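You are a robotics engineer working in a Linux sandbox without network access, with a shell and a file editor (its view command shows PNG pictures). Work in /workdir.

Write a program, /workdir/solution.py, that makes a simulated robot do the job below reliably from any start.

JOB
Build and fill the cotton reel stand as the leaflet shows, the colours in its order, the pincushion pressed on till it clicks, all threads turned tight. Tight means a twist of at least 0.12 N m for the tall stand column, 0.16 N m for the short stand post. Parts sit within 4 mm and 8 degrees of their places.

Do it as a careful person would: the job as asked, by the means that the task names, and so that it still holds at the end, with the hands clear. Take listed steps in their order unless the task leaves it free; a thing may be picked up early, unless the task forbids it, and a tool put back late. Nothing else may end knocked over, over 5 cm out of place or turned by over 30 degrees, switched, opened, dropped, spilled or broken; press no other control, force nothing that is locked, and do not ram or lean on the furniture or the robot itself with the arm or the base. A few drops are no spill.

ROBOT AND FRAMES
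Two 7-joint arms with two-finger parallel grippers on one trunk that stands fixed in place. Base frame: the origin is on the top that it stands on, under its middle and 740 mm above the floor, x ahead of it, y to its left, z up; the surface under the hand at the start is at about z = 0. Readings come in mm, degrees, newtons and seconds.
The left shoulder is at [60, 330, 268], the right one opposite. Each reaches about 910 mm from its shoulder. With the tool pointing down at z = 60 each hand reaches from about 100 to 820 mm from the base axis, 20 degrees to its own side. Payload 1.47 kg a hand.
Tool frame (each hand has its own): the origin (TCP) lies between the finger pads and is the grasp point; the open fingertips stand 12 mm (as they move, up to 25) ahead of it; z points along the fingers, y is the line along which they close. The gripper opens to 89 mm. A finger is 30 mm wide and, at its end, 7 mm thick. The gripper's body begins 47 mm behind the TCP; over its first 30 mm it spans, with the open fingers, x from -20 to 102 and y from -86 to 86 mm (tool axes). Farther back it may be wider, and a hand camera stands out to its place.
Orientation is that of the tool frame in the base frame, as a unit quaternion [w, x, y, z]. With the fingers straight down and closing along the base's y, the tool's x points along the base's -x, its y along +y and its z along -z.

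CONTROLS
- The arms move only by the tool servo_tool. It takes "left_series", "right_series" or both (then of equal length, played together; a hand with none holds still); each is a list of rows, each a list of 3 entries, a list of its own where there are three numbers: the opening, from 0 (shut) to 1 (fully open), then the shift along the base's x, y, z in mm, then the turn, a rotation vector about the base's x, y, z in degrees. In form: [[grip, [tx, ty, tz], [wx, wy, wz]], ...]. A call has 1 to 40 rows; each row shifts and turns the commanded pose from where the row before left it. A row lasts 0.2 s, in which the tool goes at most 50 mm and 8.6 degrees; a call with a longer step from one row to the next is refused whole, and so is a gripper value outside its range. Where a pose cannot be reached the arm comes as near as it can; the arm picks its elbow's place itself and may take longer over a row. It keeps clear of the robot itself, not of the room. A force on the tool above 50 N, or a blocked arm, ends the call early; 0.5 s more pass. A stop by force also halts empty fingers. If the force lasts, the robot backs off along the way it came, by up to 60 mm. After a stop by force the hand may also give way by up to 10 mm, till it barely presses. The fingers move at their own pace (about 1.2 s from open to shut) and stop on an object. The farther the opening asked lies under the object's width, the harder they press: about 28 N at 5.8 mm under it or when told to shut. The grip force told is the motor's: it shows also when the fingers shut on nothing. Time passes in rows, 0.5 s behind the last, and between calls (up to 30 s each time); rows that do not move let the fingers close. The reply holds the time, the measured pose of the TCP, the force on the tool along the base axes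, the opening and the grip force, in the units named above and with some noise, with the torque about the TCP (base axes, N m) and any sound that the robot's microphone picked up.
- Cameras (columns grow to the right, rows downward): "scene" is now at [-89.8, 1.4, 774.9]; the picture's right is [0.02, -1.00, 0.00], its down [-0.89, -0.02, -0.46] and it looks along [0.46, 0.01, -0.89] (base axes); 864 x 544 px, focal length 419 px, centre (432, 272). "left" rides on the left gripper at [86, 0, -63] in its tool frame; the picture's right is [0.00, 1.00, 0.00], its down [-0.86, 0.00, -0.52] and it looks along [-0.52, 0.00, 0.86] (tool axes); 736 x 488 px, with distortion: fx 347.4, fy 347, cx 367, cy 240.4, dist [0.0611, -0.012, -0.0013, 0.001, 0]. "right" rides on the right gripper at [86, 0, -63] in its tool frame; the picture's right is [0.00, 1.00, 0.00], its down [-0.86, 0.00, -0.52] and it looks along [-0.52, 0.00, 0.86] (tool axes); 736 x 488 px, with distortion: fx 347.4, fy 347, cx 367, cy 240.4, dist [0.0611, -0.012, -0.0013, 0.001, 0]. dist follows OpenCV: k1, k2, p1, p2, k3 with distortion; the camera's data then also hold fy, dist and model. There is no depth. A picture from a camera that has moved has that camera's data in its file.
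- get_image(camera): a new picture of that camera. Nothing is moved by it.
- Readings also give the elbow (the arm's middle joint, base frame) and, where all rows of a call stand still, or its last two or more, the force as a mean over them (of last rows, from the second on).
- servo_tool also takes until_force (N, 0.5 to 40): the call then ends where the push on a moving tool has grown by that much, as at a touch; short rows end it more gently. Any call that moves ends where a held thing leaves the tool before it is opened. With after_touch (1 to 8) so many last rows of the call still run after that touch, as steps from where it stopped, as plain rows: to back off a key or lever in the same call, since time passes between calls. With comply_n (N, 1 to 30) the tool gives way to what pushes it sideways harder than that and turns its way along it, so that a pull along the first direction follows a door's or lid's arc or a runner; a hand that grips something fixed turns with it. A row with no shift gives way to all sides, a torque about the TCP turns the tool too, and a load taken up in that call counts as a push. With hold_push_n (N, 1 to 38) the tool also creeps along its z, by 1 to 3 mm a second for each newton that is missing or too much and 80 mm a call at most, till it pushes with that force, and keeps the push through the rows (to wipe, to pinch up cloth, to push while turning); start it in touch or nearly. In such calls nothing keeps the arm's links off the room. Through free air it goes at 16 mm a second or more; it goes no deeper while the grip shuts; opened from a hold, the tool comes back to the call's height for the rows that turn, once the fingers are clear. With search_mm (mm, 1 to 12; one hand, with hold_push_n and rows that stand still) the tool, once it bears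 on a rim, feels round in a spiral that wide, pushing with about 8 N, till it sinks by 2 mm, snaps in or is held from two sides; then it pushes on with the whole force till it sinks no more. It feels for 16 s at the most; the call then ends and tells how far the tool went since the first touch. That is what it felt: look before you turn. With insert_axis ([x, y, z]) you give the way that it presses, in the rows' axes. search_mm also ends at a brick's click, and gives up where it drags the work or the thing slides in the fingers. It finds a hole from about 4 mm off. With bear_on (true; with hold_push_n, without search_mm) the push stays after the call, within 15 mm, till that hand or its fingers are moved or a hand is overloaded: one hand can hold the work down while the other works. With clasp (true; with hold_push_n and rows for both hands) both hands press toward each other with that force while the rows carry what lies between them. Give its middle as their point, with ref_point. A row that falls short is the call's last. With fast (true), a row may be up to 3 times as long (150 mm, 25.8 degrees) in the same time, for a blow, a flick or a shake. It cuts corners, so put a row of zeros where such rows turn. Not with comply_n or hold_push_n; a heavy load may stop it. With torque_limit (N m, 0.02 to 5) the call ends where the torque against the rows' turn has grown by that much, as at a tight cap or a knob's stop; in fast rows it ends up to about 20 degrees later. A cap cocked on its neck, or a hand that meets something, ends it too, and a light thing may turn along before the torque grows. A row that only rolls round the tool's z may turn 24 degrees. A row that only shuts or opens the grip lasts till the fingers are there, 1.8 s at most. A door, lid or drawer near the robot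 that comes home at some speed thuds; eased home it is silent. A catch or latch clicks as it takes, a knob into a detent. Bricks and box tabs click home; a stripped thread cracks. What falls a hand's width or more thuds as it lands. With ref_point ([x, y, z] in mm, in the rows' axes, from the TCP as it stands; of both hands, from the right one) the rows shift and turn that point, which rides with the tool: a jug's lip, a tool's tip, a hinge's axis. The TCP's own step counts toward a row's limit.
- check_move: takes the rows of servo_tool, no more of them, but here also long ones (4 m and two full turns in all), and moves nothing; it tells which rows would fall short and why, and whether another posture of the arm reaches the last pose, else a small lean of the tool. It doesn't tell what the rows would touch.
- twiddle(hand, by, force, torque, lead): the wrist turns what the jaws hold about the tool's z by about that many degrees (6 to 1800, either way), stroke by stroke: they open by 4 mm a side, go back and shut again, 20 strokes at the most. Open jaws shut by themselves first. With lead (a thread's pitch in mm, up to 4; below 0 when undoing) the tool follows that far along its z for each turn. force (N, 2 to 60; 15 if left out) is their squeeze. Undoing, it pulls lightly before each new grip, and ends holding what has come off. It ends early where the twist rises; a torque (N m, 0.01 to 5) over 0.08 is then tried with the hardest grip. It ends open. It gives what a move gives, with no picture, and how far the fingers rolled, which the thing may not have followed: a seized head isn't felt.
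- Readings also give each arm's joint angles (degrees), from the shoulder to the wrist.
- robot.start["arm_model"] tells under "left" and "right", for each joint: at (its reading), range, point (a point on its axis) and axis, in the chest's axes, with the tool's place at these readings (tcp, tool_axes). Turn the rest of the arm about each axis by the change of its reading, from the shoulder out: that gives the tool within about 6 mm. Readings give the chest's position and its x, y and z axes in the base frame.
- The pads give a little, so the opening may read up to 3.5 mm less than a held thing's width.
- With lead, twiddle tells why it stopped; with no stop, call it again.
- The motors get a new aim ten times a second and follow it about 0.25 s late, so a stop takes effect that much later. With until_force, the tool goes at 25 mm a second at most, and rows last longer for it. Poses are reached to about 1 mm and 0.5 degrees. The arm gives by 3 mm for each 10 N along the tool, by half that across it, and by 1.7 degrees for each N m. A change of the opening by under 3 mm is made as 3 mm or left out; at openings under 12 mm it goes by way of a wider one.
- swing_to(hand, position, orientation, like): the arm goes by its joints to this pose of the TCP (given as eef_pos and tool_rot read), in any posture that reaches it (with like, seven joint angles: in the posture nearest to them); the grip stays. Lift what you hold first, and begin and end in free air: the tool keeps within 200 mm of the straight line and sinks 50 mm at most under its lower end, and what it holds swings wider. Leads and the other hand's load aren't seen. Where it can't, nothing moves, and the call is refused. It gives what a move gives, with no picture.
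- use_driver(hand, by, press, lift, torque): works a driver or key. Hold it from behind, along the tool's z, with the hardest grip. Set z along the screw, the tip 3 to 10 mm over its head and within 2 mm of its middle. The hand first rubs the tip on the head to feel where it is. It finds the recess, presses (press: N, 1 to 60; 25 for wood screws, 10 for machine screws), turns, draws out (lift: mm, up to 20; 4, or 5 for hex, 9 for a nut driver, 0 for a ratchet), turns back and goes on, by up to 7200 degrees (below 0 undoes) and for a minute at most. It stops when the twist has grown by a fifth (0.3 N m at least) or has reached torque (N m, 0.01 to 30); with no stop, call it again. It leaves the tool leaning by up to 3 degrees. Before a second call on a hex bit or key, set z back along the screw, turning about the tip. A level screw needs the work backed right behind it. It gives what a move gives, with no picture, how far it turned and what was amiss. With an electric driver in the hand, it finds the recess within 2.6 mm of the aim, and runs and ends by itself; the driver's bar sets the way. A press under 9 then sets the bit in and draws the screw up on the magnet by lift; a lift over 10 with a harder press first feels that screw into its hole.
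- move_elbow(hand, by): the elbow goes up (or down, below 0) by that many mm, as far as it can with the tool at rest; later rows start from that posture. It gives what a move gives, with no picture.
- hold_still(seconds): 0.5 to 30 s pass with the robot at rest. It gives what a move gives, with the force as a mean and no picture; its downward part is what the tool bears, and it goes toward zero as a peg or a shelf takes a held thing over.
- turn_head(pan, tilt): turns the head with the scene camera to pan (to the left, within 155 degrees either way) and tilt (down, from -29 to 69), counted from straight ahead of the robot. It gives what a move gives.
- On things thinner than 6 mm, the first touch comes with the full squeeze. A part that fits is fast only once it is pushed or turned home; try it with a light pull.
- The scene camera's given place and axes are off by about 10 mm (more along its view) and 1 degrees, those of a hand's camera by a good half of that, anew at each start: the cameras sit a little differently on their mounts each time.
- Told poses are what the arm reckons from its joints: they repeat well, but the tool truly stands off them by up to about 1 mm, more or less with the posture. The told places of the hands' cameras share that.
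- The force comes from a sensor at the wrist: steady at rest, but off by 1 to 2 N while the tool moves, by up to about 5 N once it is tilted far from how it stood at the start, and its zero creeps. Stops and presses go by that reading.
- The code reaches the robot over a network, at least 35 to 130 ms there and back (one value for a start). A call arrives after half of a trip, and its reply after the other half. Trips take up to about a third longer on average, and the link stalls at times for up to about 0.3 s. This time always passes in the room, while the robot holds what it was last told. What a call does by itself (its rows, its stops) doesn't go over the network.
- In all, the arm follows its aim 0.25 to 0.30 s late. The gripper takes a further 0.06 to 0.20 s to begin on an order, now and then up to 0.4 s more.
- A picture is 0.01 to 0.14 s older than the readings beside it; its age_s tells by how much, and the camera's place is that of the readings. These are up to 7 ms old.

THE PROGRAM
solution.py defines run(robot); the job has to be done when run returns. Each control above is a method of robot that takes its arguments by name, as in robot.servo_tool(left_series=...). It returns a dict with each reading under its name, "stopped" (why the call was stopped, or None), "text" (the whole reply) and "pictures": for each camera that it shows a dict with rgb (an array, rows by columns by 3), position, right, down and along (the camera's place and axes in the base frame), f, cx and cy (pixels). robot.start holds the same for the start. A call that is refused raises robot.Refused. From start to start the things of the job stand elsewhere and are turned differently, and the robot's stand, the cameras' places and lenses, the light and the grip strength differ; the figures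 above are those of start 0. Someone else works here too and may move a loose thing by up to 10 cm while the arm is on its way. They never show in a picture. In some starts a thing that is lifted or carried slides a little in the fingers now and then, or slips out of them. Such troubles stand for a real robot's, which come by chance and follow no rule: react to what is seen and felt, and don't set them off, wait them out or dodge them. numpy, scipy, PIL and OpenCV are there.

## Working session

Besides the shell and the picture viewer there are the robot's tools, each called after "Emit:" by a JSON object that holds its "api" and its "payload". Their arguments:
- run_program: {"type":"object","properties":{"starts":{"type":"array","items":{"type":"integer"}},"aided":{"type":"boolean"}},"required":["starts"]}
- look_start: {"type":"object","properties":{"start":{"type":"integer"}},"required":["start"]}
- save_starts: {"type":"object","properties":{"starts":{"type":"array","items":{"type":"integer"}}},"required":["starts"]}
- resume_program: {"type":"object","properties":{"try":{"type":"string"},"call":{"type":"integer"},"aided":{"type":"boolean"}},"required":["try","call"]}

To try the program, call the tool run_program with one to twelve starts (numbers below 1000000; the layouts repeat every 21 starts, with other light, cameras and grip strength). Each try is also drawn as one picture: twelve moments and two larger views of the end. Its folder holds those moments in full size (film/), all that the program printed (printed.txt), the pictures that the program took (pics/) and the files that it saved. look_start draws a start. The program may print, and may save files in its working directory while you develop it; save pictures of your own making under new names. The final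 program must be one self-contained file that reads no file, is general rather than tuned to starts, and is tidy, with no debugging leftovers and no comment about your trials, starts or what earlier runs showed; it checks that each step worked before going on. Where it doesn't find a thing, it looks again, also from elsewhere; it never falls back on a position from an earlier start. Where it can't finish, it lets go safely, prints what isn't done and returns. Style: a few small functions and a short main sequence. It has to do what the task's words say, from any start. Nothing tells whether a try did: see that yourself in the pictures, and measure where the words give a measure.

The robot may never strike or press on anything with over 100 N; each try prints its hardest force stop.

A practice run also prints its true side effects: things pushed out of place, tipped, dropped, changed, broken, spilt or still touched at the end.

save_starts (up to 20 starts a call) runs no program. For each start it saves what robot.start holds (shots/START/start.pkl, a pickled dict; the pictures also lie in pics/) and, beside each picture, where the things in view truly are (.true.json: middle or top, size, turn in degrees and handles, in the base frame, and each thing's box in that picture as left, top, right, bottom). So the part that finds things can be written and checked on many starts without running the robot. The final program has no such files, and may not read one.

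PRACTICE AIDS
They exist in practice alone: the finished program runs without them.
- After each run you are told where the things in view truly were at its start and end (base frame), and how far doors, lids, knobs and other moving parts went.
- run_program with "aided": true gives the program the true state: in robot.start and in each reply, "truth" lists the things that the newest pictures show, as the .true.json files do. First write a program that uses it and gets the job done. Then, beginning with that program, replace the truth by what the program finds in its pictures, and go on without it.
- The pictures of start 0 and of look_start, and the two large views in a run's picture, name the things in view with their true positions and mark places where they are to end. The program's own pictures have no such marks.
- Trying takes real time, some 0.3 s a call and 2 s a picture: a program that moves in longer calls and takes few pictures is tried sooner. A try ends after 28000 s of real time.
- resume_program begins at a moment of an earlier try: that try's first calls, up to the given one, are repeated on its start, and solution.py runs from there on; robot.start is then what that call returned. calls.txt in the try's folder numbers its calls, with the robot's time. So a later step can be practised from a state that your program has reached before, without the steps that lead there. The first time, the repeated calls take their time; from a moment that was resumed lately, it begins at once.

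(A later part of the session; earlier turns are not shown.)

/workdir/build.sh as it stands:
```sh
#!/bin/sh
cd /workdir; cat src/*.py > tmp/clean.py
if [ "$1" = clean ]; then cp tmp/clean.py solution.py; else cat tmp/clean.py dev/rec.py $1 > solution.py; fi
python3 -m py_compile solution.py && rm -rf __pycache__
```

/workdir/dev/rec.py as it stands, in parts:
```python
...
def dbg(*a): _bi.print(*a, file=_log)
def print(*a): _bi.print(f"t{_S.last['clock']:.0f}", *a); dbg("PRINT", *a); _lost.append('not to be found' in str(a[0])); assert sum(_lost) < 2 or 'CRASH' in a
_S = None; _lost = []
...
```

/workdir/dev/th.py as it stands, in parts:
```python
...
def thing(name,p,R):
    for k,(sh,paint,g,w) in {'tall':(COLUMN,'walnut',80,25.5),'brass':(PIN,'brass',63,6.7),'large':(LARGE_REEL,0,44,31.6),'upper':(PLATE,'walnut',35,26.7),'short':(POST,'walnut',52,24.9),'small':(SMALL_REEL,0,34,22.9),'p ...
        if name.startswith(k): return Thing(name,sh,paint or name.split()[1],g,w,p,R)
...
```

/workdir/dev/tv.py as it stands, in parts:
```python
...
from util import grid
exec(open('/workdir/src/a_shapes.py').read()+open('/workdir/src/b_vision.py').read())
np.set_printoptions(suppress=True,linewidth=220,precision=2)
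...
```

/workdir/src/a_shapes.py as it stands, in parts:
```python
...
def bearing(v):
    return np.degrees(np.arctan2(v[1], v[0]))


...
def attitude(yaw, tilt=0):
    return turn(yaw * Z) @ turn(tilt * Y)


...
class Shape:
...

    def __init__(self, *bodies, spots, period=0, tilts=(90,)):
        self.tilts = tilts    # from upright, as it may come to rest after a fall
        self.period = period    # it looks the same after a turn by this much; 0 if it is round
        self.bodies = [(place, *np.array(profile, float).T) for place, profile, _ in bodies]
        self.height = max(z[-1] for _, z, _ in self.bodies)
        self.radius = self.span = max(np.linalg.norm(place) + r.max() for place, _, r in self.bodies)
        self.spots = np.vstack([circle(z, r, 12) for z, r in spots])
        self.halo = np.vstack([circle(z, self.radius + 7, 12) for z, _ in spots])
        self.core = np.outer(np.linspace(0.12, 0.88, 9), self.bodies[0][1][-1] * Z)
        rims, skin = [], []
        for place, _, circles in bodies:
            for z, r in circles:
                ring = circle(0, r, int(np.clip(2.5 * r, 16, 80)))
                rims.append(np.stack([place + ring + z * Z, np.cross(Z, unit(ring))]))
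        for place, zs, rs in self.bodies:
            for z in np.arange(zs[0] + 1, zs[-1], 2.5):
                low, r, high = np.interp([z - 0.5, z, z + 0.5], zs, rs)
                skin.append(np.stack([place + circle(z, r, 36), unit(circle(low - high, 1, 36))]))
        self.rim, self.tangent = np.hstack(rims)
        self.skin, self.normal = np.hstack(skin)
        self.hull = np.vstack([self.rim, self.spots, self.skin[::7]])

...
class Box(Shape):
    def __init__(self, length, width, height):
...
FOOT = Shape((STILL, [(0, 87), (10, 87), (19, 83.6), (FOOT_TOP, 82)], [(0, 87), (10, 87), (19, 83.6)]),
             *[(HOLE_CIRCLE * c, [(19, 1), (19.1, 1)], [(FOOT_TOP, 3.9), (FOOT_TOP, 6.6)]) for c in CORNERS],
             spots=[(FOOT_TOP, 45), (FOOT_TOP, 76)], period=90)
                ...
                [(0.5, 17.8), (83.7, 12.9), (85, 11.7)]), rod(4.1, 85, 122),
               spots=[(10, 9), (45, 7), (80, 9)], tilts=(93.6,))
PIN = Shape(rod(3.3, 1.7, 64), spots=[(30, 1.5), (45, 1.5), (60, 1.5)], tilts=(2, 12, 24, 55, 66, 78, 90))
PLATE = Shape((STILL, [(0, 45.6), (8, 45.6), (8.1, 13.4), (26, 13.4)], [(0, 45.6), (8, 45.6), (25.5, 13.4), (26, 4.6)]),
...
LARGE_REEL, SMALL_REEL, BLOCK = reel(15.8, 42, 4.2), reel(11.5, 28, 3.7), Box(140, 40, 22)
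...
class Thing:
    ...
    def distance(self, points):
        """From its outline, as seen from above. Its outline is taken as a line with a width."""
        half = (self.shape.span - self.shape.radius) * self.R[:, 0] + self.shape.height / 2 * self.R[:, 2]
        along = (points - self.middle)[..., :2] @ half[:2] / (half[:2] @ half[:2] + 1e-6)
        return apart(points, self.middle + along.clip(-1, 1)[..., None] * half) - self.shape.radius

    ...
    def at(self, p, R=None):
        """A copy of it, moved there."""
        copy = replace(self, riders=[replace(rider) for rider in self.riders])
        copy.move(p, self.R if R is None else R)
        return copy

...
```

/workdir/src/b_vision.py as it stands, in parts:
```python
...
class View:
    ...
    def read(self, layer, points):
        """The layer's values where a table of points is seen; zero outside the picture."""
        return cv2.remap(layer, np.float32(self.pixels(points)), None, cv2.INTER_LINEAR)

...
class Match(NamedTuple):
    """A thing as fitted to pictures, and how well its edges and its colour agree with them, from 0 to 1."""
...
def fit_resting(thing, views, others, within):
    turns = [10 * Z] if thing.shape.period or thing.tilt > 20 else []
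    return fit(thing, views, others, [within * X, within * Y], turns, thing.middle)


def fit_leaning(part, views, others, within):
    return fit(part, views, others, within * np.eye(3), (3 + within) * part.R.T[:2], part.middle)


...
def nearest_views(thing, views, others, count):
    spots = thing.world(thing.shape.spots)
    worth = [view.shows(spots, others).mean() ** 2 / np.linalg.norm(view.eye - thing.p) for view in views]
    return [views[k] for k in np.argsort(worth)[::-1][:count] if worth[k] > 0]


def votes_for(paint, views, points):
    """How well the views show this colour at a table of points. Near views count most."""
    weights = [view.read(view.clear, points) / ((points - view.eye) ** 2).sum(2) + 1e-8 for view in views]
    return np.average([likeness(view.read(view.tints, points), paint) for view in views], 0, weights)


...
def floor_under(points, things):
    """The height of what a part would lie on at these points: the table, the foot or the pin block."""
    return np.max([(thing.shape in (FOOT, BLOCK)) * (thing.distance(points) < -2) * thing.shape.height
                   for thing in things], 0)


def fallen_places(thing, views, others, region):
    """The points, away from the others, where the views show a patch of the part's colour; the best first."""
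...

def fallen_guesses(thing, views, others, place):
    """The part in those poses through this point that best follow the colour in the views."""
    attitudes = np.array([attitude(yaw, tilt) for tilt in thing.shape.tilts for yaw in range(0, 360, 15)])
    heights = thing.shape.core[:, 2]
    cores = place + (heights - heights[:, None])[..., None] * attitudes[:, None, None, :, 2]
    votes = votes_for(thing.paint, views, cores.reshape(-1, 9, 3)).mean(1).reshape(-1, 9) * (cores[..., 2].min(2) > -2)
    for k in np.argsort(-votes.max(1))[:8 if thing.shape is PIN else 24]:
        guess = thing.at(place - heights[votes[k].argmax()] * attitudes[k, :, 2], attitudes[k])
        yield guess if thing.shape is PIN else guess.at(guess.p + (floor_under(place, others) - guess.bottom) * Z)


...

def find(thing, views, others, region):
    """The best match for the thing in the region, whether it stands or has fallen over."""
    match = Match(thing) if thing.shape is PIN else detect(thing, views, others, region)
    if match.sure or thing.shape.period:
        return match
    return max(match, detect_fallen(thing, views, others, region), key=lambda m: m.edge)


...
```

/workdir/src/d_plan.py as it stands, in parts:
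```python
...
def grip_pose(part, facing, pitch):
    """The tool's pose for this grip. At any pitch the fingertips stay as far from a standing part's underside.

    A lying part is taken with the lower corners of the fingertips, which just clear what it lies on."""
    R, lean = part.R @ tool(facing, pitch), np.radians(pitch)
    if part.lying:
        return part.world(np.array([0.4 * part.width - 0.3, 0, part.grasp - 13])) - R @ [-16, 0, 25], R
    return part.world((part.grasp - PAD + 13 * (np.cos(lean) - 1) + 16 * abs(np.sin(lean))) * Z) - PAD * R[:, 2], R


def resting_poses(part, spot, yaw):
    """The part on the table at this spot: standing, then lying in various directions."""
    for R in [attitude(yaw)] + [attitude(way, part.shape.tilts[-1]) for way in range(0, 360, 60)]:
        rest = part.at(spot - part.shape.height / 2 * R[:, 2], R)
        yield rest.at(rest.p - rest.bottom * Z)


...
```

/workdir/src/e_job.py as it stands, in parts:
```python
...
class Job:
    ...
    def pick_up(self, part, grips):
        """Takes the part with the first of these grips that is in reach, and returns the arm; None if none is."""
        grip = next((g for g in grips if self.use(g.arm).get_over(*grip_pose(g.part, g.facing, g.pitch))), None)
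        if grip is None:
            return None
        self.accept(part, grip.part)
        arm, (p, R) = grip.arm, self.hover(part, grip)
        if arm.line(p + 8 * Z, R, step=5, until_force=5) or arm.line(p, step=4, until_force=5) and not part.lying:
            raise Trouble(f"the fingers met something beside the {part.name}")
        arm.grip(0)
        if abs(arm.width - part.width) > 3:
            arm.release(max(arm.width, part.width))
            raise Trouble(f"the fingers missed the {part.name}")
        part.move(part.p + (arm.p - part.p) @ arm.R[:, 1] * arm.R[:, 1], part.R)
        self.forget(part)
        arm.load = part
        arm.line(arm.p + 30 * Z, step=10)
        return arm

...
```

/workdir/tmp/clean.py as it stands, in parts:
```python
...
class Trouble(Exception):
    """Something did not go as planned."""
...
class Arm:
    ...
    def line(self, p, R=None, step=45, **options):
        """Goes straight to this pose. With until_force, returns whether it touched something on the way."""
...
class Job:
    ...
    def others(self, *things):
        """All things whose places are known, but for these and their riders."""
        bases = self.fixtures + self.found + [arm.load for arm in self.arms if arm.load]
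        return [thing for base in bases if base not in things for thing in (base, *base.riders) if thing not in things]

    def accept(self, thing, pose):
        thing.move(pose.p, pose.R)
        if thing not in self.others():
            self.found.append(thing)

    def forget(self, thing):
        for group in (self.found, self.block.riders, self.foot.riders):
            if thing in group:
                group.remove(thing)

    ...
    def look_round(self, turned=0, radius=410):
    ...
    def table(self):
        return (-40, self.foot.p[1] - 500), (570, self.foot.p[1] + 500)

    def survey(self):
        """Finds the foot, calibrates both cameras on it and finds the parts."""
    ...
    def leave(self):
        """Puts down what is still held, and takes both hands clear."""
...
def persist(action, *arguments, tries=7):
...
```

```bash
cd /workdir && grep -v " swing \| image " runs/028_start21/log.txt | awk '/#217 /{f=1} f' | grep -v "servo . .* w 88.9 *$" | cut -c1-190 | head -190
```

```text
   #217 t1058 servo l [383.7 164.1  82.7] f [-1.   0.5 -0.1] tz -0.08 w 6.4    
AIM t1058 left brass pin 1
   #218 t1060 servo l [382.8 164.  300.4] f [-1.1  0.6 -0.4] tz -0.09 w 6.4    
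   #221 t1064 servo l [333.8   6.9 126.4] f [-0.7  0.9  0.1] tz 0.00 w 6.4    
   held brass pin 1 [ 0.5 -0.4  0. ] [0. 0. 0.] e0.57 true-est [-1.5  0.7 -0.8] tilt 179 
   fit foot 2+1 d [0.5 0.8 0. ] [0. 0. 0.] e0.60 c0.38 true-est [-0.4 -0.6  6. ] tilt 0 dyaw -0.1
INSERT t1065 left brass pin 1
   #224 t1066 servo l [334.5   8.2  97.6] f [-1.   0.9 -0.6] tz -0.04 w 6.4    
   #225 t1067 servo l [334.3   7.9  86.9] f [-0.7  0.7  0.1] tz -0.02 w 6.4    
   #226 t1069 servo l [334.5   7.9  77. ] f [-0.8  0.5 -0.1] tz -0.04 w 6.4 3    
   #227 t1070 servo l [333.8   8.6  70.1] f [-0.6  0.7  0.8] tz -0.03 w 5.9 6 stopped in row 3 (left hand): touch   
   fit foot 2+1 d [ 0.2 -0.1  0. ] [0.  0.  0.2] e0.54 c0.12 true-est [-0.5 -0.5  6. ] tilt 0 dyaw -0.3
   #230 t1072 servo l [333.8   8.6  70. ] f [-0.8  0.7  0.1] tz -0.03 w 16.1    
SEEN_IN_PLACE t1072 left brass pin 1
   #231 t1074 servo l [333.8   8.5 100.3] f [-0.6  0.8 -0.1] tz -0.02 w 16.1    
   #232 t1075 servo l [334.2   8.5 155. ] f [-0.6  0.8 -0.2] tz -0.01 w 16.1    
   fit foot 2+1 d [0.4 0.4 0. ] [ 0.   0.  -0.3] e0.55 c0.35 true-est [-0.9 -0.9  6. ] tilt 0 dyaw -0.0
   fit brass pin 1 0+2 d [0. 0. 0.] [ 1.3 -3.6 -0. ] e0.62 c0.47 true-est [-0.5 -1.   0.1] tilt 176
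FETCH t1076 brass pin 2 brass pin 2
SEARCH t1076 brass pin 2
   #235 t1077 servo l [334.    8.7 300.2] f [-0.4  0.7 -0.2] tz -0.01 w 16.1    
   fallen brass pin 2 [338.   66.6  14.3] tilt 70 dir -129 e0.49 c0.60 true-est [-2.   0.4 -0.3] tilt 68 ddir 6
   #262 t1123 servo l [339.9  66.7 339.2] f [-0.4  0.7  0.1] tz -0.02 w 16.1    
   #265 t1126 servo l [337.4  66.7 239.9] f [-0.2  0.9  0.2] tz -0.02 w 16.1    
   #268 t1130 servo l [337.6  66.3 320.5] f [-0.3  1.2  0.1] tz -0.05 w 16.1    
   #271 t1132 servo l [338.1  66.4 239.5] f [-0.4  0.9  0.4] tz -0.02 w 16.1    
   #274 t1135 servo l [337.6  66.  239.8] f [-0.4  0.9  0.1] tz -0.02 w 16.1    
   #277 t1139 servo l [337.6  67.  240.3] f [-0.5  0.9  0.2] tz -0.02 w 16.1    
   #280 t1141 servo l [338.   66.9 340.2] f [-0.5  1.  -0.2] tz -0.02 w 16.1    
   fallen brass pin 2 [337.5  66.8  15.3] tilt 67 dir -129 e0.54 c0.63 true-est [-1.5  0.2 -1.3] tilt 68 ddir 6
HOVER t1161 brass pin 2 brass pin 2
   grip right cost 22.9 180 90 tilt 67 dir -129 [337.5  66.8  15.3]
   #289 t1163 servo r [352.6  87.  131.6] f [-0.6 -0.6  0.2] tz 0.00 w 20.5    
   fit brass pin 2 2+1 d [0.7 2.1 0. ] [-0.  -0.   0.6] e0.57 c0.66 true-est [-2.4 -1.8 -1.3] tilt 68 ddir 6
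   #292 t1165 servo r [347.2  80.4  72.6] f [-0.1 -0.5  0.6] tz -0.02 w 20.5    
   fit brass pin 2 2+1 d [ 0.  -0.2  0. ] [ 0.  -0.  -0.2] e0.53 c0.54 true-est [-2.4 -1.6 -1.3] tilt 68 ddir 6
   #295 t1168 servo r [342.5  73.7  44.6] f [-0.3 -0.5  0.6] tz 0.00 w 20.5 5    
   #296 t1169 servo r [343.1  74.3  37.4] f [-0.3 -0.7  0.1] tz -0.01 w 20.5 5    
   #297 t1171 servo r [343.7  75.3  39.3] f [0.4 0.  4. ] tz -0.01 w 0.0    
   #298 t1172 servo r [342.9  74.3  37.3] f [-0.1 -0.3  0.5] tz 0.00 w 16.1    
PRINT the fingers missed the brass pin 2
FETCH t1172 brass pin 2 brass pin 2
PRINT no hand can get at the brass pin 2
FETCH t1172 brass pin 2 brass pin 2
PRINT no hand can get at the brass pin 2
PRINT GAVE UP brass pin 2
   #299 t1178 servo r [342.9  74.7 298.5] f [-0.3 -0.6  0. ] tz -0.01 w 16.1    
FETCH t1185 brass pin 3 brass pin 3
SEARCH t1185 brass pin 3
   fallen brass pin 3 [316.1  90.5   4. ] tilt 90 dir -177 e0.45 c0.63 true-est [-0.1  0.5  0. ] tilt 90 ddir -1
   #330 t1235 servo l [316.2  90.8 340.1] f [-0.4  1.   0.3] tz -0.02 w 16.1    
   #333 t1238 servo l [316.6  91.3 239.9] f [-0.1  1.   0.8] tz -0.02 w 16.1    
   #336 t1241 servo l [315.5  90.6 320.1] f [-0.3  1.1  0.8] tz -0.04 w 16.1    
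   #339 t1244 servo l [316.3  90.4 239.9] f [-0.3  1.1  0.5] tz -0.02 w 16.1    
   #342 t1247 servo l [316.4  89.3 239.6] f [-0.3  1.1  0.5] tz -0.01 w 16.1    
   #345 t1250 servo l [316.1  91.6 240.4] f [-0.6  1.   0.5] tz -0.01 w 16.1    
   #348 t1253 servo l [316.   89.6 339.6] f [-0.4  1.   0.3] tz -0.01 w 16.1    
   fallen brass pin 3 [309.9 155.5   2.8] tilt 85 dir 31 e0.44 c0.70 true-est [-1.9  0.5  0.2] tilt 90 ddir 5
HOVER t1266 brass pin 3 brass pin 3
   grip left cost 13.0 180 45 tilt 85 dir 31 [309.9 155.5   2.8]
   #353 t1267 servo l [354.1 183.5 126. ] f [0.  1.2 0.5] tz 0.08 w 20.9    
   fit brass pin 3 2+1 d [-0.1 -1.1  0. ] [ 0.  -0.   4.5] e0.55 c0.56 true-est [-0.4 -0.5  0.2] tilt 90 ddir -0
   #356 t1270 servo l [335.6 175.8  66.8] f [ 0.3  1.3 -0.1] tz 0.07 w 20.9    
   fit brass pin 3 2+1 d [-0.9 -0.8  0. ] [0.  0.  0.2] e0.52 c0.47 true-est [0.6 0.2 0.2] tilt 90 ddir -0
   #359 t1273 servo l [324.  169.   39.1] f [-0.2  1.6  0.2] tz 0.07 w 20.9 5    
   #360 t1274 servo l [325.6 168.2  31.7] f [-0.2  1.2  1.2] tz 0.08 w 20.9 5    
   #361 t1275 servo l [325.8 168.2  31.9] f [0.4 1.4 1.1] tz 0.10 w 6.4    
   #362 t1276 servo l [325.4 168.6  61.7] f [0.2 1.4 0. ] tz 0.08 w 6.4    
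AIM t1276 left brass pin 3
   #363 t1278 servo l [325.2 168.4 300.2] f [0.1 1.4 0.1] tz 0.07 w 6.4    
SEEN_IN_PLACE t1280 left brass pin 3
   #365 t1281 servo l [316.5 156.4 310.9] f [0.  1.2 0.4] tz 0.05 w 0.0    
   #366 t1282 servo l [316.6 156.3 365.9] f [-0.4  1.2  0.6] tz 0.05 w 0.0    
   fit foot 2+1 d [0.8 0.  0. ] [0. 0. 0.] e0.57 c0.81 true-est [-1.7 -0.9  6. ] tilt 0 dyaw -0.0
   fit brass pin 3 0+2 d [0. 0. 0.] [-4.   2.6  0. ] e0.07 c0.02 true-est [90.4 81.7  0.1] tilt 176
   fit foot 2+1 d [-0.6 -0.1  0. ] [ 0.   0.  -0.1] e0.55 c0.71 true-est [-1.1 -0.7  6. ] tilt 0 dyaw 0.1
   fit brass pin 3 0+2 d [0. 0. 0.] [ 4.  4. -0.] e0.20 c0.05 true-est [90.2 86.2  0.2] tilt 176
   fit foot 2+1 d [ 0.2 -0.3  0. ] [0.  0.  0.1] e0.57 c0.72 true-est [-1.3 -0.4  6. ] tilt 0 dyaw -0.1
   fit brass pin 3 0+2 d [0. 0. 0.] [-4. -4.  0.] e0.25 c0.11 true-est [94.5 82.2  0.2] tilt 176
   fit foot 2+1 d [-0.2  0.  -0. ] [ 0.   0.  -0.1] e0.56 c0.83 true-est [-1.1 -0.5  6. ] tilt 0 dyaw -0.0
   fit brass pin 3 0+2 d [0. 0. 0.] [-4.  4.  0.] e0.22 c0.10 true-est [90.3 82.1  0.2] tilt 176
PRINT the brass pin 3 slipped out of the fingers
FETCH t1301 brass pin 3 brass pin 3
SEARCH t1301 brass pin 3
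   fallen brass pin 3 [316.5  90.5   4.2] tilt 89 dir -177 e0.45 c0.63 true-est [-0.5  0.5 -0.2] tilt 90 ddir -1
   #404 t1344 servo l [316.8  90.5 339.4] f [-0.4  1.1  0.2] tz -0.02 w 0.0    
   #407 t1348 servo l [316.6  90.4 239.6] f [-0.5  1.3  0.1] tz -0.02 w 0.0    
   #410 t1351 servo l [316.7  90.4 319.8] f [-0.6  1.4  0.3] tz -0.05 w 0.0    
   #413 t1354 servo l [316.5  90.1 240.6] f [-0.4  1.1  0.2] tz -0.01 w 0.0    
   #416 t1357 servo l [316.4  90.1 240.1] f [-0.3  1.2  0.3] tz -0.01 w 0.0    
   #419 t1360 servo l [316.   90.3 239.8] f [-0.9  1.5  0. ] tz -0.01 w 0.0    
   #422 t1363 servo l [317.2  90.2 340. ] f [-0.3  1.2  0. ] tz -0.02 w 0.0    
   fallen brass pin 3 [317.  91.   4.] tilt 87 dir -177 e0.46 c0.62 true-est [-1. -0.  0.] tilt 90 ddir -1
PRINT no hand can get at the brass pin 3
FETCH t1364 brass pin 3 brass pin 3
PRINT no hand can get at the brass pin 3
PRINT GAVE UP brass pin 3
FETCH t1377 brass pin 4 brass pin 4
SEARCH t1377 brass pin 4
   fallen brass pin 4 [324.4 202.1   3.8] tilt 94 dir -99 e0.46 c0.65 true-est [-0.4  0.9  0.2] tilt 90 ddir 1
   #454 t1428 servo l [324.8 202.  340.1] f [-0.3  1.2 -0.2] tz -0.02 w 0.0    
   #457 t1431 servo l [323.8 202.1 239.2] f [-0.6  1.1  0. ] tz -0.02 w 0.0    
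   #460 t1434 servo l [325.1 201.5 320.7] f [-0.5  1.  -0.1] tz -0.05 w 0.0    
   #463 t1437 servo l [324.1 202.6 239.9] f [-0.5  1.4  0. ] tz -0.02 w 0.0    
   #466 t1440 servo l [324.9 202.2 240. ] f [-0.2  1.4 -0.1] tz -0.02 w 0.0    
   #469 t1443 servo l [324.4 202.2 240.1] f [-0.6  1.4 -0.1] tz -0.01 w 0.0    
   #472 t1446 servo l [324.3 202.2 340. ] f [-0.6  1.1  0. ] tz -0.02 w 0.0    
   fallen brass pin 4 [324.8 200.6   9.3] tilt 68 dir 78 e0.43 c0.66 true-est [-0.8  2.4 -5.3] tilt 90 ddir 4
HOVER t1459 brass pin 4 brass pin 4
   grip left cost 8.5 180 30 tilt 68 dir 78 [324.8 200.6   9.3]
   #477 t1461 servo l [334.3 249.7 138.1] f [0.3 1.7 0. ] tz 0.01 w 20.9    
   fit brass pin 4 2+1 d [1.5 3.8 0. ] [ 0.  -0.   4.1] e0.46 c0.59 true-est [-0.3 -1.7 -5.3] tilt 90 ddir -0
   #480 t1463 servo l [328.  235.3  78.7] f [-0.1  1.6  0.1] tz 0.01 w 20.9    
   fit brass pin 4 2+1 d [-0.5 -2.   0. ] [-0.  -0.  -0.1] e0.49 c0.63 true-est [ 0.1  0.3 -5.3] tilt 90 ddir -0
   #483 t1466 servo l [326.9 223.2  51.8] f [0.  1.8 0.3] tz 0.01 w 20.9 5    
   #484 t1467 servo l [327.4 223.1  51.1] f [-0.5  2.1  1.1] tz 0.03 w 20.9 5 stopped in row 3 (left hand): touch   
   #485 t1468 servo l [326.5 222.6  51.1] f [-0.1  1.7  0.1] tz 0.01 w 0.0    
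   #486 t1470 servo l [326.6 222.6  51.2] f [0.  1.7 0.5] tz 0.01 w 16.1    
PRINT the fingers missed the brass pin 4
FETCH t1470 brass pin 4 brass pin 4
   #487 t1473 servo l [326.5 222.  300.1] f [-0.1  1.6  0.1] tz 0.01 w 16.1    
HOVER t1474 brass pin 4 brass pin 4
   grip left cost 9.5 180 30 tilt 68 dir 82 [323.9 202.7   9.3]
   #490 t1475 servo l [330.3 253.4 138. ] f [0.  1.8 0.4] tz 0.01 w 20.9    
   fit brass pin 4 2+1 d [ 0.   2.9 -0. ] [-0.  -0.  -0.8] e0.51 c0.67 true-est [-0.3 -2.5 -5.3] tilt 90 ddir 0
   #493 t1478 servo l [329.1 236.4  78.6] f [-0.2  1.9  0.5] tz 0.03 w 20.9    
   fit brass pin 4 2+1 d [-0.5 -2.4  0. ] [-0.   0.   0.2] e0.50 c0.62 true-est [ 0.4 -0.2 -5.3] tilt 90 ddir 0
   #496 t1481 servo l [327.  223.3  51.2] f [-0.1  1.6  0.4] tz 0.01 w 20.9 5    
   #497 t1482 servo l [327.1 223.4  51.1] f [-0.2  1.9  1. ] tz 0.00 w 20.9 5 stopped in row 2 (left hand): touch   
   #498 t1483 servo l [327.1 223.4  51. ] f [0.  1.7 0.2] tz 0.00 w 0.0    
   #499 t1484 servo l [326.4 222.7  51.3] f [-0.4  1.6  0.4] tz 0.02 w 16.1    
PRINT the fingers missed the brass pin 4
FETCH t1484 brass pin 4 brass pin 4
   #500 t1486 servo l [327.  223.4 299.8] f [0.2 1.6 0.2] tz -0.01 w 16.1    
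HOVER t1487 brass pin 4 brass pin 4
   grip left cost 12.5 180 30 tilt 68 dir 82 [323.6 203.2   9.3]
   #503 t1489 servo l [329.7 253.7 138.1] f [-0.1  1.9  0.3] tz 0.01 w 20.9    
   fit brass pin 4 2+1 d [0.4 1.9 0. ] [ 0.  -0.   0.2] e0.49 c0.61 true-est [ 0.1 -2.1 -5.3] tilt 90 ddir -0
   #506 t1491 servo l [329.5 236.   78.6] f [0.2 1.6 0.2] tz 0.00 w 20.9    
   fit brass pin 4 2+1 d [-0.2 -2.2  0. ] [-0.   0.  -0.2] e0.51 c0.66 true-est [ 0.2  0.1 -5.3] tilt 90 ddir 0
   #509 t1494 servo l [326.7 223.7  51.4] f [-0.2  1.4  0.2] tz 0.01 w 20.9 5    
   #510 t1495 servo l [326.5 223.4  51.1] f [-0.6  1.1  2. ] tz -0.03 w 20.9 5 stopped in row 3 (left hand): touch   
   #511 t1496 servo l [326.5 223.5  51.1] f [0.1 1.4 0.2] tz -0.01 w 0.0    
   #512 t1498 servo l [326.5 223.4  51.1] f [-0.1  1.3  0.2] tz 0.00 w 16.1    
PRINT the fingers missed the brass pin 4
PRINT GAVE UP brass pin 4
   #513 t1499 servo l [325.9 224.1 299.5] f [ 0.   1.5 -0.1] tz -0.02 w 16.1    
FETCH t1505 large green reel large green reel
SEARCH t1505 large green reel
   detect large green reel [290.1 111.2   0. ] e0.13 c0.41 true-est [-5.1  0.8 -6. ] tilt 90
   fallen large green reel [285.7 112.2  15.8] tilt 90 dir -19 e0.48 c0.77 true-est [-0.7 -0.2 -0.8] tilt 90 ddir 0
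   #544 t1564 servo l [285.5 112.1 339.7] f [-0.6  1.4 -0.2] tz -0.02 w 16.1    
   #547 t1568 servo l [285.1 111.8 240. ] f [-0.7  1.4  0.1] tz -0.02 w 16.1    
   #550 t1571 servo l [286.6 112.1 320.1] f [-0.6  1.3 -0.2] tz -0.05 w 16.1    
   #553 t1574 servo l [285.4 112.2 239.3] f [-0.5  1.4 -0.2] tz -0.02 w 16.1    
   #556 t1577 servo l [285.4 112.1 240.2] f [-0.5  1.4 -0.1] tz -0.02 w 16.1    
   #559 t1580 servo l [285.8 112.3 239.9] f [-0.5  1.4 -0.4] tz -0.02 w 16.1    
   #562 t1583 servo l [284.7 111.4 340. ] f [-0.4  1.3 -0.1] tz -0.01 w 16.1    
   detect large green reel [289.3 113.    0. ] e0.16 c0.70 true-est [-4.3 -1.  -6. ] tilt 90
   fallen large green reel [286.  112.9  15.8] tilt 90 dir -19 e0.46 c0.84 true-est [-1.  -0.9 -0.8] tilt 90 ddir -0
HOVER t1603 large green reel large green reel
   grip right cost 42.8 180 45 tilt 90 dir 161 [286.  112.9  15.8]
   #571 t1605 servo r [238.  128.9 127.9] f [-0.9  0.5 -0.5] tz -0.02 w 46.0    
   fit large green reel 2+1 d [-0.8 -0.9  0. ] [-0.   0.  -0.1] e0.48 c0.74 true-est [-0.3 -0.  -0.8] tilt 90 ddir -0
   #574 t1607 servo r [258.2 122.3  67.3] f [-1.1  0.3  0. ] tz 0.01 w 46.0    
   fit large green reel 2+1 d [0.1 0.2 0. ] [ 0.  -0.   0.1] e0.49 c0.87 true-est [-0.4 -0.2 -0.8] tilt 90 ddir -0
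   #577 t1611 servo r [268.3 118.2  40.6] f [-0.9  0.1 -0.3] tz 0.01 w 46.0 5    
   #578 t1612 servo r [270.9 116.9  33.1] f [-0.9  0.2 -0.1] tz 0.00 w 46.0 5    
   #579 t1613 servo r [270.8 116.8  33.1] f [-1.  -0.1  0.1] tz 0.02 w 30.8    
   #580 t1615 servo r [270.4 116.6  62.8] f [-1.  -0.1 -0.5] tz 0.03 w 30.8    
AIM t1615 right large green reel
   #581 t1617 servo r [270.4 116.9 299.9] f [-1.   0.1 -0.4] tz 0.02 w 30.8    
   #584 t1622 servo r [316.1  42.1 151.6] f [-1.1 -0.6  0.2] tz 0.13 w 30.8    
   held large green reel [ 0.   0.9 -0. ] [0. 0. 0.] e0.63 true-est [-0.4 -0.5  0.2] tilt 180 
   fit foot 2+1 d [-0.9 -0.2  0. ] [ 0.   0.  -0.2] e0.57 c0.78 true-est [-0.2 -0.3  6. ] tilt 0 dyaw 0.2
   fit brass pin 1 0+2 d [0. 0. 0.] [0.6 0.2 0. ] e0.62 c0.42 true-est [0.1 0.1 0.1] tilt 176
INSERT t1623 right large green reel
   #587 t1624 servo r [311.5  38.6 120.5] f [-1.1 -0.5  0. ] tz 0.12 w 30.8    
   #588 t1625 servo r [311.4  38.9 108.8] f [-0.7 -0.8 -0.3] tz 0.09 w 30.8    
   #589 t1627 servo r [312.   39.2  99.7] f [-1.  -0.9 -0.1] tz 0.12 w 30.8 7    
   #590 t1630 servo r [314.   40.8  55.9] f [-0.7 -0.4  1. ] tz 0.13 w 30.8 10 stopped in row 12 (right hand): touch   
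   fit foot 2+1 d [-0.  -0.2  0. ] [ 0.   0.  -3.7] e0.39 c0.08 true-est [-0.2 -0.1  6. ] tilt 0 dyaw 3.9
   #593 t1633 servo r [314.   40.8  55.9] f [-1.1 -0.6  0. ] tz 0.12 w 41.1    
SEEN_IN_PLACE t1633 right large green reel
   #594 t1634 servo r [314.   40.4  86.5] f [-1.  -0.6  0.1] tz 0.10 w 41.1    
   #595 t1635 servo r [313.9  40.4 140.8] f [-1.1 -0.6  0.2] tz 0.11 w 41.1    
   fit foot 2+1 d [ 0.4 -0.7  0. ] [0. 0. 3.] e0.34 c0.59 true-est [-0.6  0.6  6. ] tilt 0 dyaw 0.9
   fit large green reel 2+0 d [-1.1  0.4  0. ] [0. 0. 0.] e0.54 c0.62 true-est [0.1 0.6 0. ] tilt 180
FETCH t1636 upper tier plate upper tier plate
   #598 t1638 servo r [313.9  40.3 299.9] f [-1.2 -0.5 -0.7] tz 0.13 w 41.1    
```

```bash
cd /workdir && python3 - <<'E'
import re
def sub(f,a,b):
    s=open(f).read(); assert s.count(a)==1,(f,a,s.count(a)); open(f,'w').write(s.replace(a,b))
A,B,D,J='src/a_shapes.py','src/b_vision.py','src/d_plan.py','src/e_job.py'
sub(A,'''    def __init__(self, *bodies, spots, period=0, tilts=(90,)):
        self.tilts = tilts    # from upright, as it may come to rest after a fall
''','''    def __init__(self, *bodies, spots, period=0, flat=90):
        self.flat = flat    # its tilt when it lies on the table
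''')
sub(A,"tilts=(93.6,))","flat=93.6)")
sub(A,", tilts=(2, 12, 24, 55, 66, 78, 90))",")")
s=open(B).read()
i=s.index('def fallen_guesses'); j=s.index('def find(')
s=s[:i]+'''def poses_through(thing, views, place, tilts, count):
    """The part in those poses through this point that best follow the colour in the views."""
    attitudes = np.array([attitude(yaw, tilt) for tilt in tilts for yaw in range(0, 360, 15)])
    heights = thing.shape.core[:, 2]
    cores = place + (heights - heights[:, None])[..., None] * attitudes[:, None, None, :, 2]
    votes = votes_for(thing.paint, views, cores.reshape(-1, 9, 3)).mean(1).reshape(-1, 9) * (cores[..., 2].min(2) > -2)
    return [thing.at(place - heights[votes[k].argmax()] * attitudes[k, :, 2], attitudes[k])
            for k in np.argsort(-votes.max(1))[:count]]


def fallen_matches(thing, views, others, place):
    """Fits of the part lying at this point. By the foot or the block, a pin may also lean or stick in a hole."""
    near = nearest_views(thing.at(place, np.eye(3)), views, others, 4)
    for guess in poses_through(thing, views, place, [thing.shape.flat], 6 if thing.shape is PIN else 24):
        yield fit_resting(guess.at(guess.p + (floor_under(place, others) - guess.bottom) * Z), near, others, 8)
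    if thing.shape is PIN and any(other.shape in (FOOT, BLOCK) and other.distance(place) < 50 for other in others):
        for guess in poses_through(thing, views, place, (2, 12, 24, 55, 66, 78), 8):
            match = fit_leaning(guess, near, others, 8)
            yield match._replace(edge=match.edge - 0.04)


def detect_fallen(thing, views, others, region):
    """The best match for the part, lying or leaning somewhere in the region."""
    best = Match(thing)
    for count, place in zip(range(15), fallen_places(thing, views, others, region)):
        best = max(best, *fallen_matches(thing, views, others, place), key=lambda match: match.worth)
        if best.sure and count >= 3:
            break
    near = nearest_views(best.thing, views, others, 5)
    kept, free = fit_resting(best.thing, near, others, 3), fit_leaning(best.thing, near, others, 4)
    match = free if free.edge > kept.edge + 0.04 else kept
    return match._replace(thing=thing.at(match.thing.p, attitude(bearing(match.thing.R[:, 2]), match.thing.tilt)))


'''+s[j:]
open(B,'w').write(s)
sub(D,"part.shape.tilts[-1]","part.shape.flat")
sub(D,"0.4 * part.width - 0.3","0.4 * part.width - 2.5")
sub(D,"which just clear what it lies on.","which then feel for what it lies on.")
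sub(J,'''        if arm.line(p + 8 * Z, R, step=5, until_force=5) or arm.line(p, step=4, until_force=5) and not part.lying:
            raise Trouble(f"the fingers met something beside the {part.name}")
''','''        if arm.line(p + 8 * Z, R, step=5, until_force=5) or not part.lying and arm.line(p, step=4, until_force=5):
            raise Trouble(f"the fingers met something beside the {part.name}")
        if part.lying:
            arm.line(p - 5.5 * Z, step=1.5, until_force=3)
''')
E
cat dev/tf.py; cat dev/e10.py; for s in 21 25 27 35; do tail -1 runs/027_start$s/calls.txt | cut -c1-100; done
```

```text
import sys,time
exec(open('/workdir/dev/th.py').read().split("if __name__=='__main__':\n  np.set")[0])
np.set_printoptions(precision=1)
def scene(s,k):
    P=loadv(f'/workdir/runs/027_start{s}/v*.pkl')[-18:];T={}
    for p in P:
        for u in p['truth']: T[(u['name'],*np.round(np.array(u['centre'])/6))]=u
    known=[thing(*t) for t in P[0]['things'] if t[0][:4] in('foot','pin ','arm ','head')]
    return [view(p) for p in P[:6*k]],known,list(T.values())
if __name__=='__main__':
  ims=[]
  for s in sys.argv[2:]:
    V,known,T=scene(s,int(sys.argv[1]));foot=[t for t in known if t.name=='foot'][0];reg=((-40,foot.p[1]-500),(570,foot.p[1]+500));print('start',s)
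    todo=[thing(n,STILL,np.eye(3)) for n in ['upper','tall']+['large %s'%c for c in('green','blue','yellow','red')]+['pincush','short']+['small %s'%c for c in('white','pink')]*2+['brass']*4]
    for t in todo:
        t0=time.time();m=detect(t,V,known,reg) if t.shape is not PIN else Match(t);line=f'{t.name:13} stand e{m.edge:.2f} c{m.colour:.2f}'
        if t.shape not in(PLATE,CUSHION) and not m.sure:
            f=detect_fallen(t,V,known,reg);line+=f' | fallen e{f.edge:.2f} c{f.colour:.2f}'
            if f.worth>m.worth: m=f
        t=m.thing;u=min((u for u in T if u['name'].startswith(KIND[t.shape])),key=lambda u:np.linalg.norm(u['centre']-t.middle))
        if m.good and t.tilt<1 and u['tilt'] in(0,180) and np.linalg.norm(u['centre']-t.middle)<3: known.append(t);continue
        print(line,'|',t.middle,'err',u['centre']-t.middle,f"tilt {t.tilt:.0f}/{u['tilt']} dir {wrap(bearing(t.R[:,2])-u['yaw'],90):.0f} {time.time()-t0:.0f}s",'' if m.good else 'NOT GOOD')
        if m.good: known.append(t)
    ims+=[show(V[k],[t for t in known if t.grasp],scale=1) for k in (1,4)]
  grid(ims,2,f'/workdir/tmp/f{sys.argv[2]}.png')

def experiment(robot):
    job = Job(robot); _S.job = job
    job.survey()
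    rng = np.random.default_rng(int(abs(job.foot.p[1]) * 10))
    for k, step in enumerate(job.steps):
        part = step.part
        try:
            arm = job.fetch(part, job.goal(step))
        except Trouble as t:
            print('skip', part.name, t); continue
        start = part.p.copy()
        z = [300, 300, 140][k % 3]
        arm.line(arm.p * [1, 1, 0] + z * Z)
        d = unit((job.foot.p - arm.p) * [1, 1, 0]) * (0 if k % 4 == 3 else 12)
        arm.load = None
        rows = [arm.row(d)] * 2; arm.opening = part.width + 12
        arm.play(rows + [arm.row(d)] * 3)
        arm.read(robot.hold_still(seconds=2))
        arm.rise()
        arm.look()
        job.found.remove(part)
        T = [u for u in _S.truth if u['name'].startswith(_KIND[part.shape]) and u['centre'][2] < 70]
        T = sorted(T, key=lambda u: apart(np.array(u['centre']), start))
        dbg('DROP', part.name, z, 'from', start, [(u['centre'], u['tilt']) for u in T])
    for turned, radius in ((0, 410), (20, 300), (-15, 500)):
        job.look_round(turned, radius)
    for arm in job.arms: arm.park()
438 600.9 s swing_to
438 615.3 s swing_to
427 588.9 s swing_to
437 606.6 s swing_to
```

```bash
cd /workdir && cat > dev/e13.py <<'E'

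def experiment(robot):
    """From a scattered scene: find everything, then build what can be built."""
    job = Job(robot); _S.job = job
    job.block.riders.clear()
    job.survey()
    views = job.look_round() + job.look_round(20, 300)
    for step in sorted(job.steps, key=lambda s: -s.part.shape.radius):
        part = step.part
        m = find(part, views, job.others(part), job.table())
        job.forget(part)
        if m.good: job.accept(part, m.thing)
    del views
    for step in job.steps:
        if step.part.shape not in SHAPES_: continue
        if step.part.shape is not PIN and step.part not in job.found: continue
        if step.part.tilt > 1: job.forget(step.part)
        _lost.clear()
        if not persist(job.do, step, tries=3):
            print('GAVE UP', step.part.name); persist(job.leave, tries=2)
    job.leave()
SHAPES_ = (PIN,)
E
sed -i 's/assert sum(_lost) < 2/assert sum(_lost) < 4/' dev/rec.py; ./build.sh dev/e13.py && python3 -c "import solution"
```

```text
(no output)
```

Emit:
{"api": "resume_program", "payload": {"try": "027_start27", "call": 427, "aided": true}}

```text
start 27: the program ran to its end; ended at 1144 s after 489 calls; force stops 0; side effects: reel pin2 is still touched; picture: runs/029_start27/film.png
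truly, at the start (base frame, mm): iron stand foot middle [261.0, -18.0, 16.0], turned -90.0 degrees; brass reel pin middle [305.0, 254.0, 37.0], turned 76.0 degrees; brass reel pin middle [297.0, 221.0, 37.0], turned 76.0 degrees; brass reel pin middle [289.0, 188.0, 37.0], turned 76.0 degrees; brass reel pin middle [280.0, 155.0, 37.0], turned 76.0 degrees; large cotton reel middle [427.0, 55.0, 21.0], turned -13.0 degrees; large cotton reel middle [469.0, 200.0, 21.0], turned -31.0 degrees; large cotton reel middle [157.0, 216.0, 21.0], turned -2.0 degrees; upper tier plate middle [430.0, -33.0, 21.0], turned 80.0 degrees; small cotton reel middle [476.0, -231.0, 14.0], turned -170.0 degrees; small cotton reel middle [355.0, -169.0, 14.0], turned 150.0 degrees; short stand post middle [320.0, -238.0, 31.0], turned -76.0 degrees; pincushion middle [432.0, -172.0, 18.0], turned -156.0 degrees; reel stand leaflet middle [630.0, -105.0, 133.0], turned -95.0 degrees; pin block middle [293.0, 205.0, 11.0], turned -104.0 degrees
truly, at the end (base frame, mm): iron stand foot middle [261.0, -18.0, 16.0], turned -90.0 degrees; brass reel pin middle [597.0, 142.0, 4.0], turned 77.0 degrees; brass reel pin middle [291.0, 196.0, 277.0], turned 165.0 degrees; brass reel pin middle [273.0, 100.0, 4.0], turned 85.0 degrees; brass reel pin middle [198.0, 81.0, 4.0], turned 117.0 degrees; large cotton reel middle [149.0, -68.0, 16.0], turned -72.0 degrees; large cotton reel middle [412.0, 62.0, 21.0], turned -14.0 degrees; large cotton reel middle [434.0, 142.0, 16.0], turned -14.0 degrees; large cotton reel middle [414.0, 424.0, 16.0], turned -49.0 degrees; upper tier plate middle [391.0, -28.0, 24.0], turned 81.0 degrees; small cotton reel middle [171.0, -148.0, 14.0], turned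 -128.0 degrees; small cotton reel middle [461.0, -247.0, 12.0], turned 135.0 degrees; small cotton reel middle [132.0, 57.0, 14.0], turned -25.0 degrees; small cotton reel middle [380.0, -152.0, 14.0], turned 149.0 degrees; tall stand column middle [125.0, -138.0, 61.0], turned 43.0 degrees; short stand post middle [311.0, -199.0, 31.0], turned -77.0 degrees
t895 there is no room to put down the brass pin 1
t895 there is no room to put down the brass pin 1
t895 there is no room to put down the brass pin 1
t895 GAVE UP brass pin 1
t895 there is no room to put down the brass pin 1
t895 there is no room to put down the brass pin 1
t895 there is no room to put down the brass pin 1
t895 there is no room to put down the brass pin 1
t895 there is no room to put down the brass pin 1
t895 GAVE UP brass pin 2
t895 there is no room to put down the brass pin 1
t895 there is no room to put down the brass pin 1
t895 there is no room to put down the brass pin 1
t895 there is no room to put down the brass pin 1
t895 there is no room to put down the brass pin 1
t895 GAVE UP brass pin 3
t895 there is no room to put down the brass pin 1
t895 there is no room to put down the brass pin 1
t895 there is no room to put down the brass pin 1
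t895 there is no room to put down the brass pin 1
t895 there is no room to put down the brass pin 1
t895 GAVE UP brass pin 4
t895 there is no room to put down the brass pin 1
t895 there is no room to put down the brass pin 1
t895 CRASH Trouble('there is no room to put down the brass pin 1') 999
```

```bash
cd /workdir && cat > dev/lg.sh <<'E'
#!/bin/bash
# lg.sh RUNDIR [from-pattern] : condensed log
grep -v " swing \| image " /workdir/runs/$1/log.txt | awk -v p="${2:-SURVEY}" '$0~p{f=1} f' | grep -v "servo . .* w 88.9 *$" | grep -v "servo . \[.* \(2[34][0-9]\|3[0-9][0-9]\)\.[0-9 ]\] f" | cut -c1-170
E
chmod +x dev/lg.sh; dev/lg.sh 029_start27 | head -90
```

```text
SURVEY t589
   detect foot [264.3 -19.5   0. ] e0.35 c0.61 true-est [-3.3  1.5  6. ] tilt 0 dyaw -0.9
   detect tall stand column [ 124.2 -137.3    0. ] e0.53 c0.53 true-est [ 0.8 -0.7  0. ] tilt 0
   detect upper tier plate [392.2 -28.5   0. ] e0.37 c0.53 true-est [-1.2  0.5  3. ] tilt 4 dyaw 0.2
   detect pin block [292.2 205.9   0. ] e0.55 c0.70 
   detect pincushion [ 430. -167.    0.] e0.51 c0.69 
   detect short stand post [ 310.1 -198.3    0. ] e0.52 c0.66 true-est [ 0.9 -0.7  0.5] tilt 0
   detect large green reel [411.8  61.7   0. ] e0.60 c0.81 true-est [0.2 0.3 0. ] tilt 0
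   detect large blue reel [156.2 -64.    0. ] e0.15 c0.47 true-est [-7.2 -4.  -5. ] tilt 90
   detect large yellow reel [408.  427.6   0. ] e0.14 c0.15 true-est [ 6.  -3.6 -5. ] tilt 90
   detect large red reel [426.7 134.7   0. ] e0.17 c0.58 true-est [ 7.3  7.3 -5. ] tilt 90
   detect small white reel 1 [ 379.1 -151.4    0. ] e0.51 c0.47 true-est [ 0.9 -0.6  0. ] tilt 0
   detect small pink reel 2 [ 170.2 -147.5    0. ] e0.52 c0.84 true-est [ 0.8 -0.5  0. ] tilt 0
   detect small white reel 2 [555.5  12.9   0. ] e0.11 c0.50 true-est [-175.5 -164.9    0. ] tilt 0
   detect small pink reel 1 [131.2  58.3   0. ] e0.51 c0.79 true-est [ 0.8 -1.3  0. ] tilt 0
   detect upper tier plate [390.  -27.8   0. ] e0.36 c0.53 true-est [ 1.  -0.2  3. ] tilt 4 dyaw 0.7
   detect pincushion [ 430.9 -167.4    0. ] e0.56 c0.72 
   detect tall stand column [ 124.5 -137.4    0. ] e0.47 c0.53 true-est [ 0.5 -0.6  0. ] tilt 0
   detect large green reel [411.5  61.8   0. ] e0.58 c0.90 true-est [0.5 0.2 0. ] tilt 0
   detect large blue reel [157.  -65.4   0. ] e0.20 c0.59 true-est [-8.  -2.6 -5. ] tilt 90
   fallen large blue reel [149.9 -67.2  15.8] tilt 90 dir 17 e0.50 c0.51 true-est [-0.9 -0.8  0.2] tilt 90 ddir 1
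   detect large yellow reel [412.  430.6   0. ] e0.13 c0.29 true-est [ 2.  -6.6 -5. ] tilt 90
   fallen large yellow reel [413.2 424.1  15.8] tilt 90 dir -139 e0.43 c0.59 true-est [ 0.8 -0.1  0.2] tilt 90 ddir 0
   detect large red reel [430.6 145.7   0. ] e0.16 c0.69 true-est [ 3.4 -3.7 -5. ] tilt 90
   fallen large red reel [433.7 142.4  15.8] tilt 90 dir 77 e0.55 c0.70 true-est [ 0.3 -0.4  0.2] tilt 90 ddir -1
   detect short stand post [ 310.8 -197.9    0. ] e0.54 c0.49 true-est [ 0.2 -1.1  0.5] tilt 0
   detect small white reel 1 [ 380.5 -151.2    0. ] e0.54 c0.77 true-est [-0.5 -0.8  0. ] tilt 0
   detect small pink reel 2 [ 170.5 -147.6    0. ] e0.52 c0.81 true-est [ 0.5 -0.4  0. ] tilt 0
   detect small white reel 2 [ 460.6 -247.4    0. ] e0.23 c0.54 true-est [ 0.4  0.4 -2. ] tilt 90
   fallen small white reel 2 [ 461.6 -246.    11.5] tilt 90 dir -134 e0.36 c0.51 true-est [-0.6 -1.   0.5] tilt 90 ddir -1
   detect small pink reel 1 [ 170.5 -147.6    0. ] e0.52 c0.81 true-est [ 0.5 -0.4  0. ] tilt 0
   fallen brass pin 1 [290.8 195.9  25.3] tilt 90 dir -103 e0.48 c0.55 true-est [-0.8 -0.9 -0.3] tilt 90 ddir 0
   fallen brass pin 2 [199.1  80.8   3.3] tilt 90 dir 28 e0.49 c0.59 true-est [-1.1  0.2  0.7] tilt 90 ddir -1
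   fallen brass pin 3 [273.  100.5  -0.6] tilt 82 dir 175 e0.49 c0.41 true-est [-0.  -0.5  4.6] tilt 90 ddir -0
   fallen brass pin 4 [596.7 142.8   3.3] tilt 90 dir 167 e0.48 c0.60 true-est [ 0.3 -0.8  0.7] tilt 90 ddir 0
FETCH t758 brass pin 1 brass pin 1
SEARCH t758 brass pin 1
   fallen brass pin 1 [288.8 193.4  15.6] tilt 69 dir -100 e0.53 c0.59 true-est [1.2 1.6 9.4] tilt 90 ddir -3
   fallen brass pin 1 [289.9 195.9  25.3] tilt 90 dir -102 e0.46 c0.37 true-est [ 0.1 -0.9 -0.3] tilt 90 ddir -1
HOVER t881 brass pin 1 brass pin 1
   grip right cost 11.2 180 30 tilt 90 dir -102 [289.9 195.9  25.3]
   #170 t883 servo r [274.5 124.6 146.5] f [ 0.5 -0.6  1.2] tz 0.12 w 21.3    
   fit brass pin 1 2+1 d [ 1.3 -0.3  0. ] [ 0.   0.  -0.8] e0.53 c0.44 true-est [-0.8 -0.8 -0.3] tilt 90 ddir 0
   #173 t885 servo r [280.5 150.4  86.2] f [ 0.5 -0.6  0.5] tz 0.11 w 21.3    
   fit brass pin 1 2+1 d [-1.  -3.3  0. ] [0.  0.  0.4] e0.49 c0.40 true-est [-0.1  2.6 -0.3] tilt 90 ddir -0
   #176 t888 servo r [282.2 161.3  58.6] f [-0.1 -0.9  0.4] tz 0.06 w 21.3 5    
   #177 t890 servo r [283.3 161.9  47.2] f [ 0.  -0.3  2.7] tz 0.14 w 21.3 3    
   #178 t892 servo r [283.3 162.1  47. ] f [-0.5  0.   3.2] tz 0.13 w 6.6    
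   #179 t893 servo r [283.  161.5  76.9] f [ 0.6 -0.1  0.2] tz 0.10 w 6.6    
AIM t893 right brass pin 1
   #180 t895 servo r [282.8 161.9 299.9] f [0.5 0.2 0.8] tz 0.09 w 6.6    
   REFUSED swing_to [316.5  46.5 300. ] it found no way there; nothing moved
   REFUSED swing_to [321.  43. 300.] it found no way there; nothing moved
   REFUSED swing_to [311.3  48.6 300. ] it found no way there; nothing moved
   REFUSED swing_to [324.5  38.5 300. ] it found no way there; nothing moved
   REFUSED swing_to [305.7  49.4 300. ] it found no way there; nothing moved
   REFUSED swing_to [326.6  33.3 300. ] it found no way there; nothing moved
   REFUSED swing_to [300.1  48.6 300. ] it found no way there; nothing moved
   REFUSED swing_to [327.4  27.7 300. ] it found no way there; nothing moved
   REFUSED swing_to [294.8  46.5 300. ] it found no way there; nothing moved
   REFUSED swing_to [326.6  22.1 300. ] it found no way there; nothing moved
   REFUSED swing_to [290.3  43.  300. ] it found no way there; nothing moved
   REFUSED swing_to [324.5  16.8 300. ] it found no way there; nothing moved
   REFUSED swing_to [286.9  38.5 300. ] it found no way there; nothing moved
   REFUSED swing_to [321.   12.3 300. ] it found no way there; nothing moved
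   REFUSED swing_to [284.7  33.3 300. ] it found no way there; nothing moved
   REFUSED swing_to [316.5   8.9 300. ] it found no way there; nothing moved
   REFUSED swing_to [284.   27.7 300. ] it found no way there; nothing moved
   REFUSED swing_to [311.3   6.7 300. ] it found no way there; nothing moved
   REFUSED swing_to [284.7  22.1 300. ] it found no way there; nothing moved
   REFUSED swing_to [305.7   6.  300. ] it found no way there; nothing moved
   REFUSED swing_to [286.9  16.8 300. ] it found no way there; nothing moved
   REFUSED swing_to [300.1   6.7 300. ] it found no way there; nothing moved
PUT_DOWN t895 right brass pin 1
   REFUSED swing_to [407.6 243.  300. ] it found no way there; nothing moved
   REFUSED swing_to [383.2 289.1 300. ] it found no way there; nothing moved
   REFUSED swing_to [204.8 145.2 300. ] it found no way there; nothing moved
   REFUSED swing_to [165.3 140.7 300. ] it found no way there; nothing moved
   REFUSED swing_to [201.3 176.7 300. ] it found no way there; nothing moved
   REFUSED swing_to [165.3 176.7 300. ] it found no way there; nothing moved
   REFUSED swing_to [204.8 217.2 300. ] it found no way there; nothing moved
   REFUSED swing_to [237.3 320.7 300. ] it found no way there; nothing moved
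   REFUSED swing_to [204.8 253.2 300. ] it found no way there; nothing moved
   REFUSED swing_to [165.3 212.7 300. ] it found no way there; nothing moved
PRINT there is no room to put down the brass pin 1
AIM t895 right brass pin 1
   REFUSED swing_to [316.5  46.5 300. ] it found no way there; nothing moved
   REFUSED swing_to [321.  43. 300.] it found no way there; nothing moved
   REFUSED swing_to [311.3  48.6 300. ] it found no way there; nothing moved
   REFUSED swing_to [324.5  38.5 300. ] it found no way there; nothing moved
```

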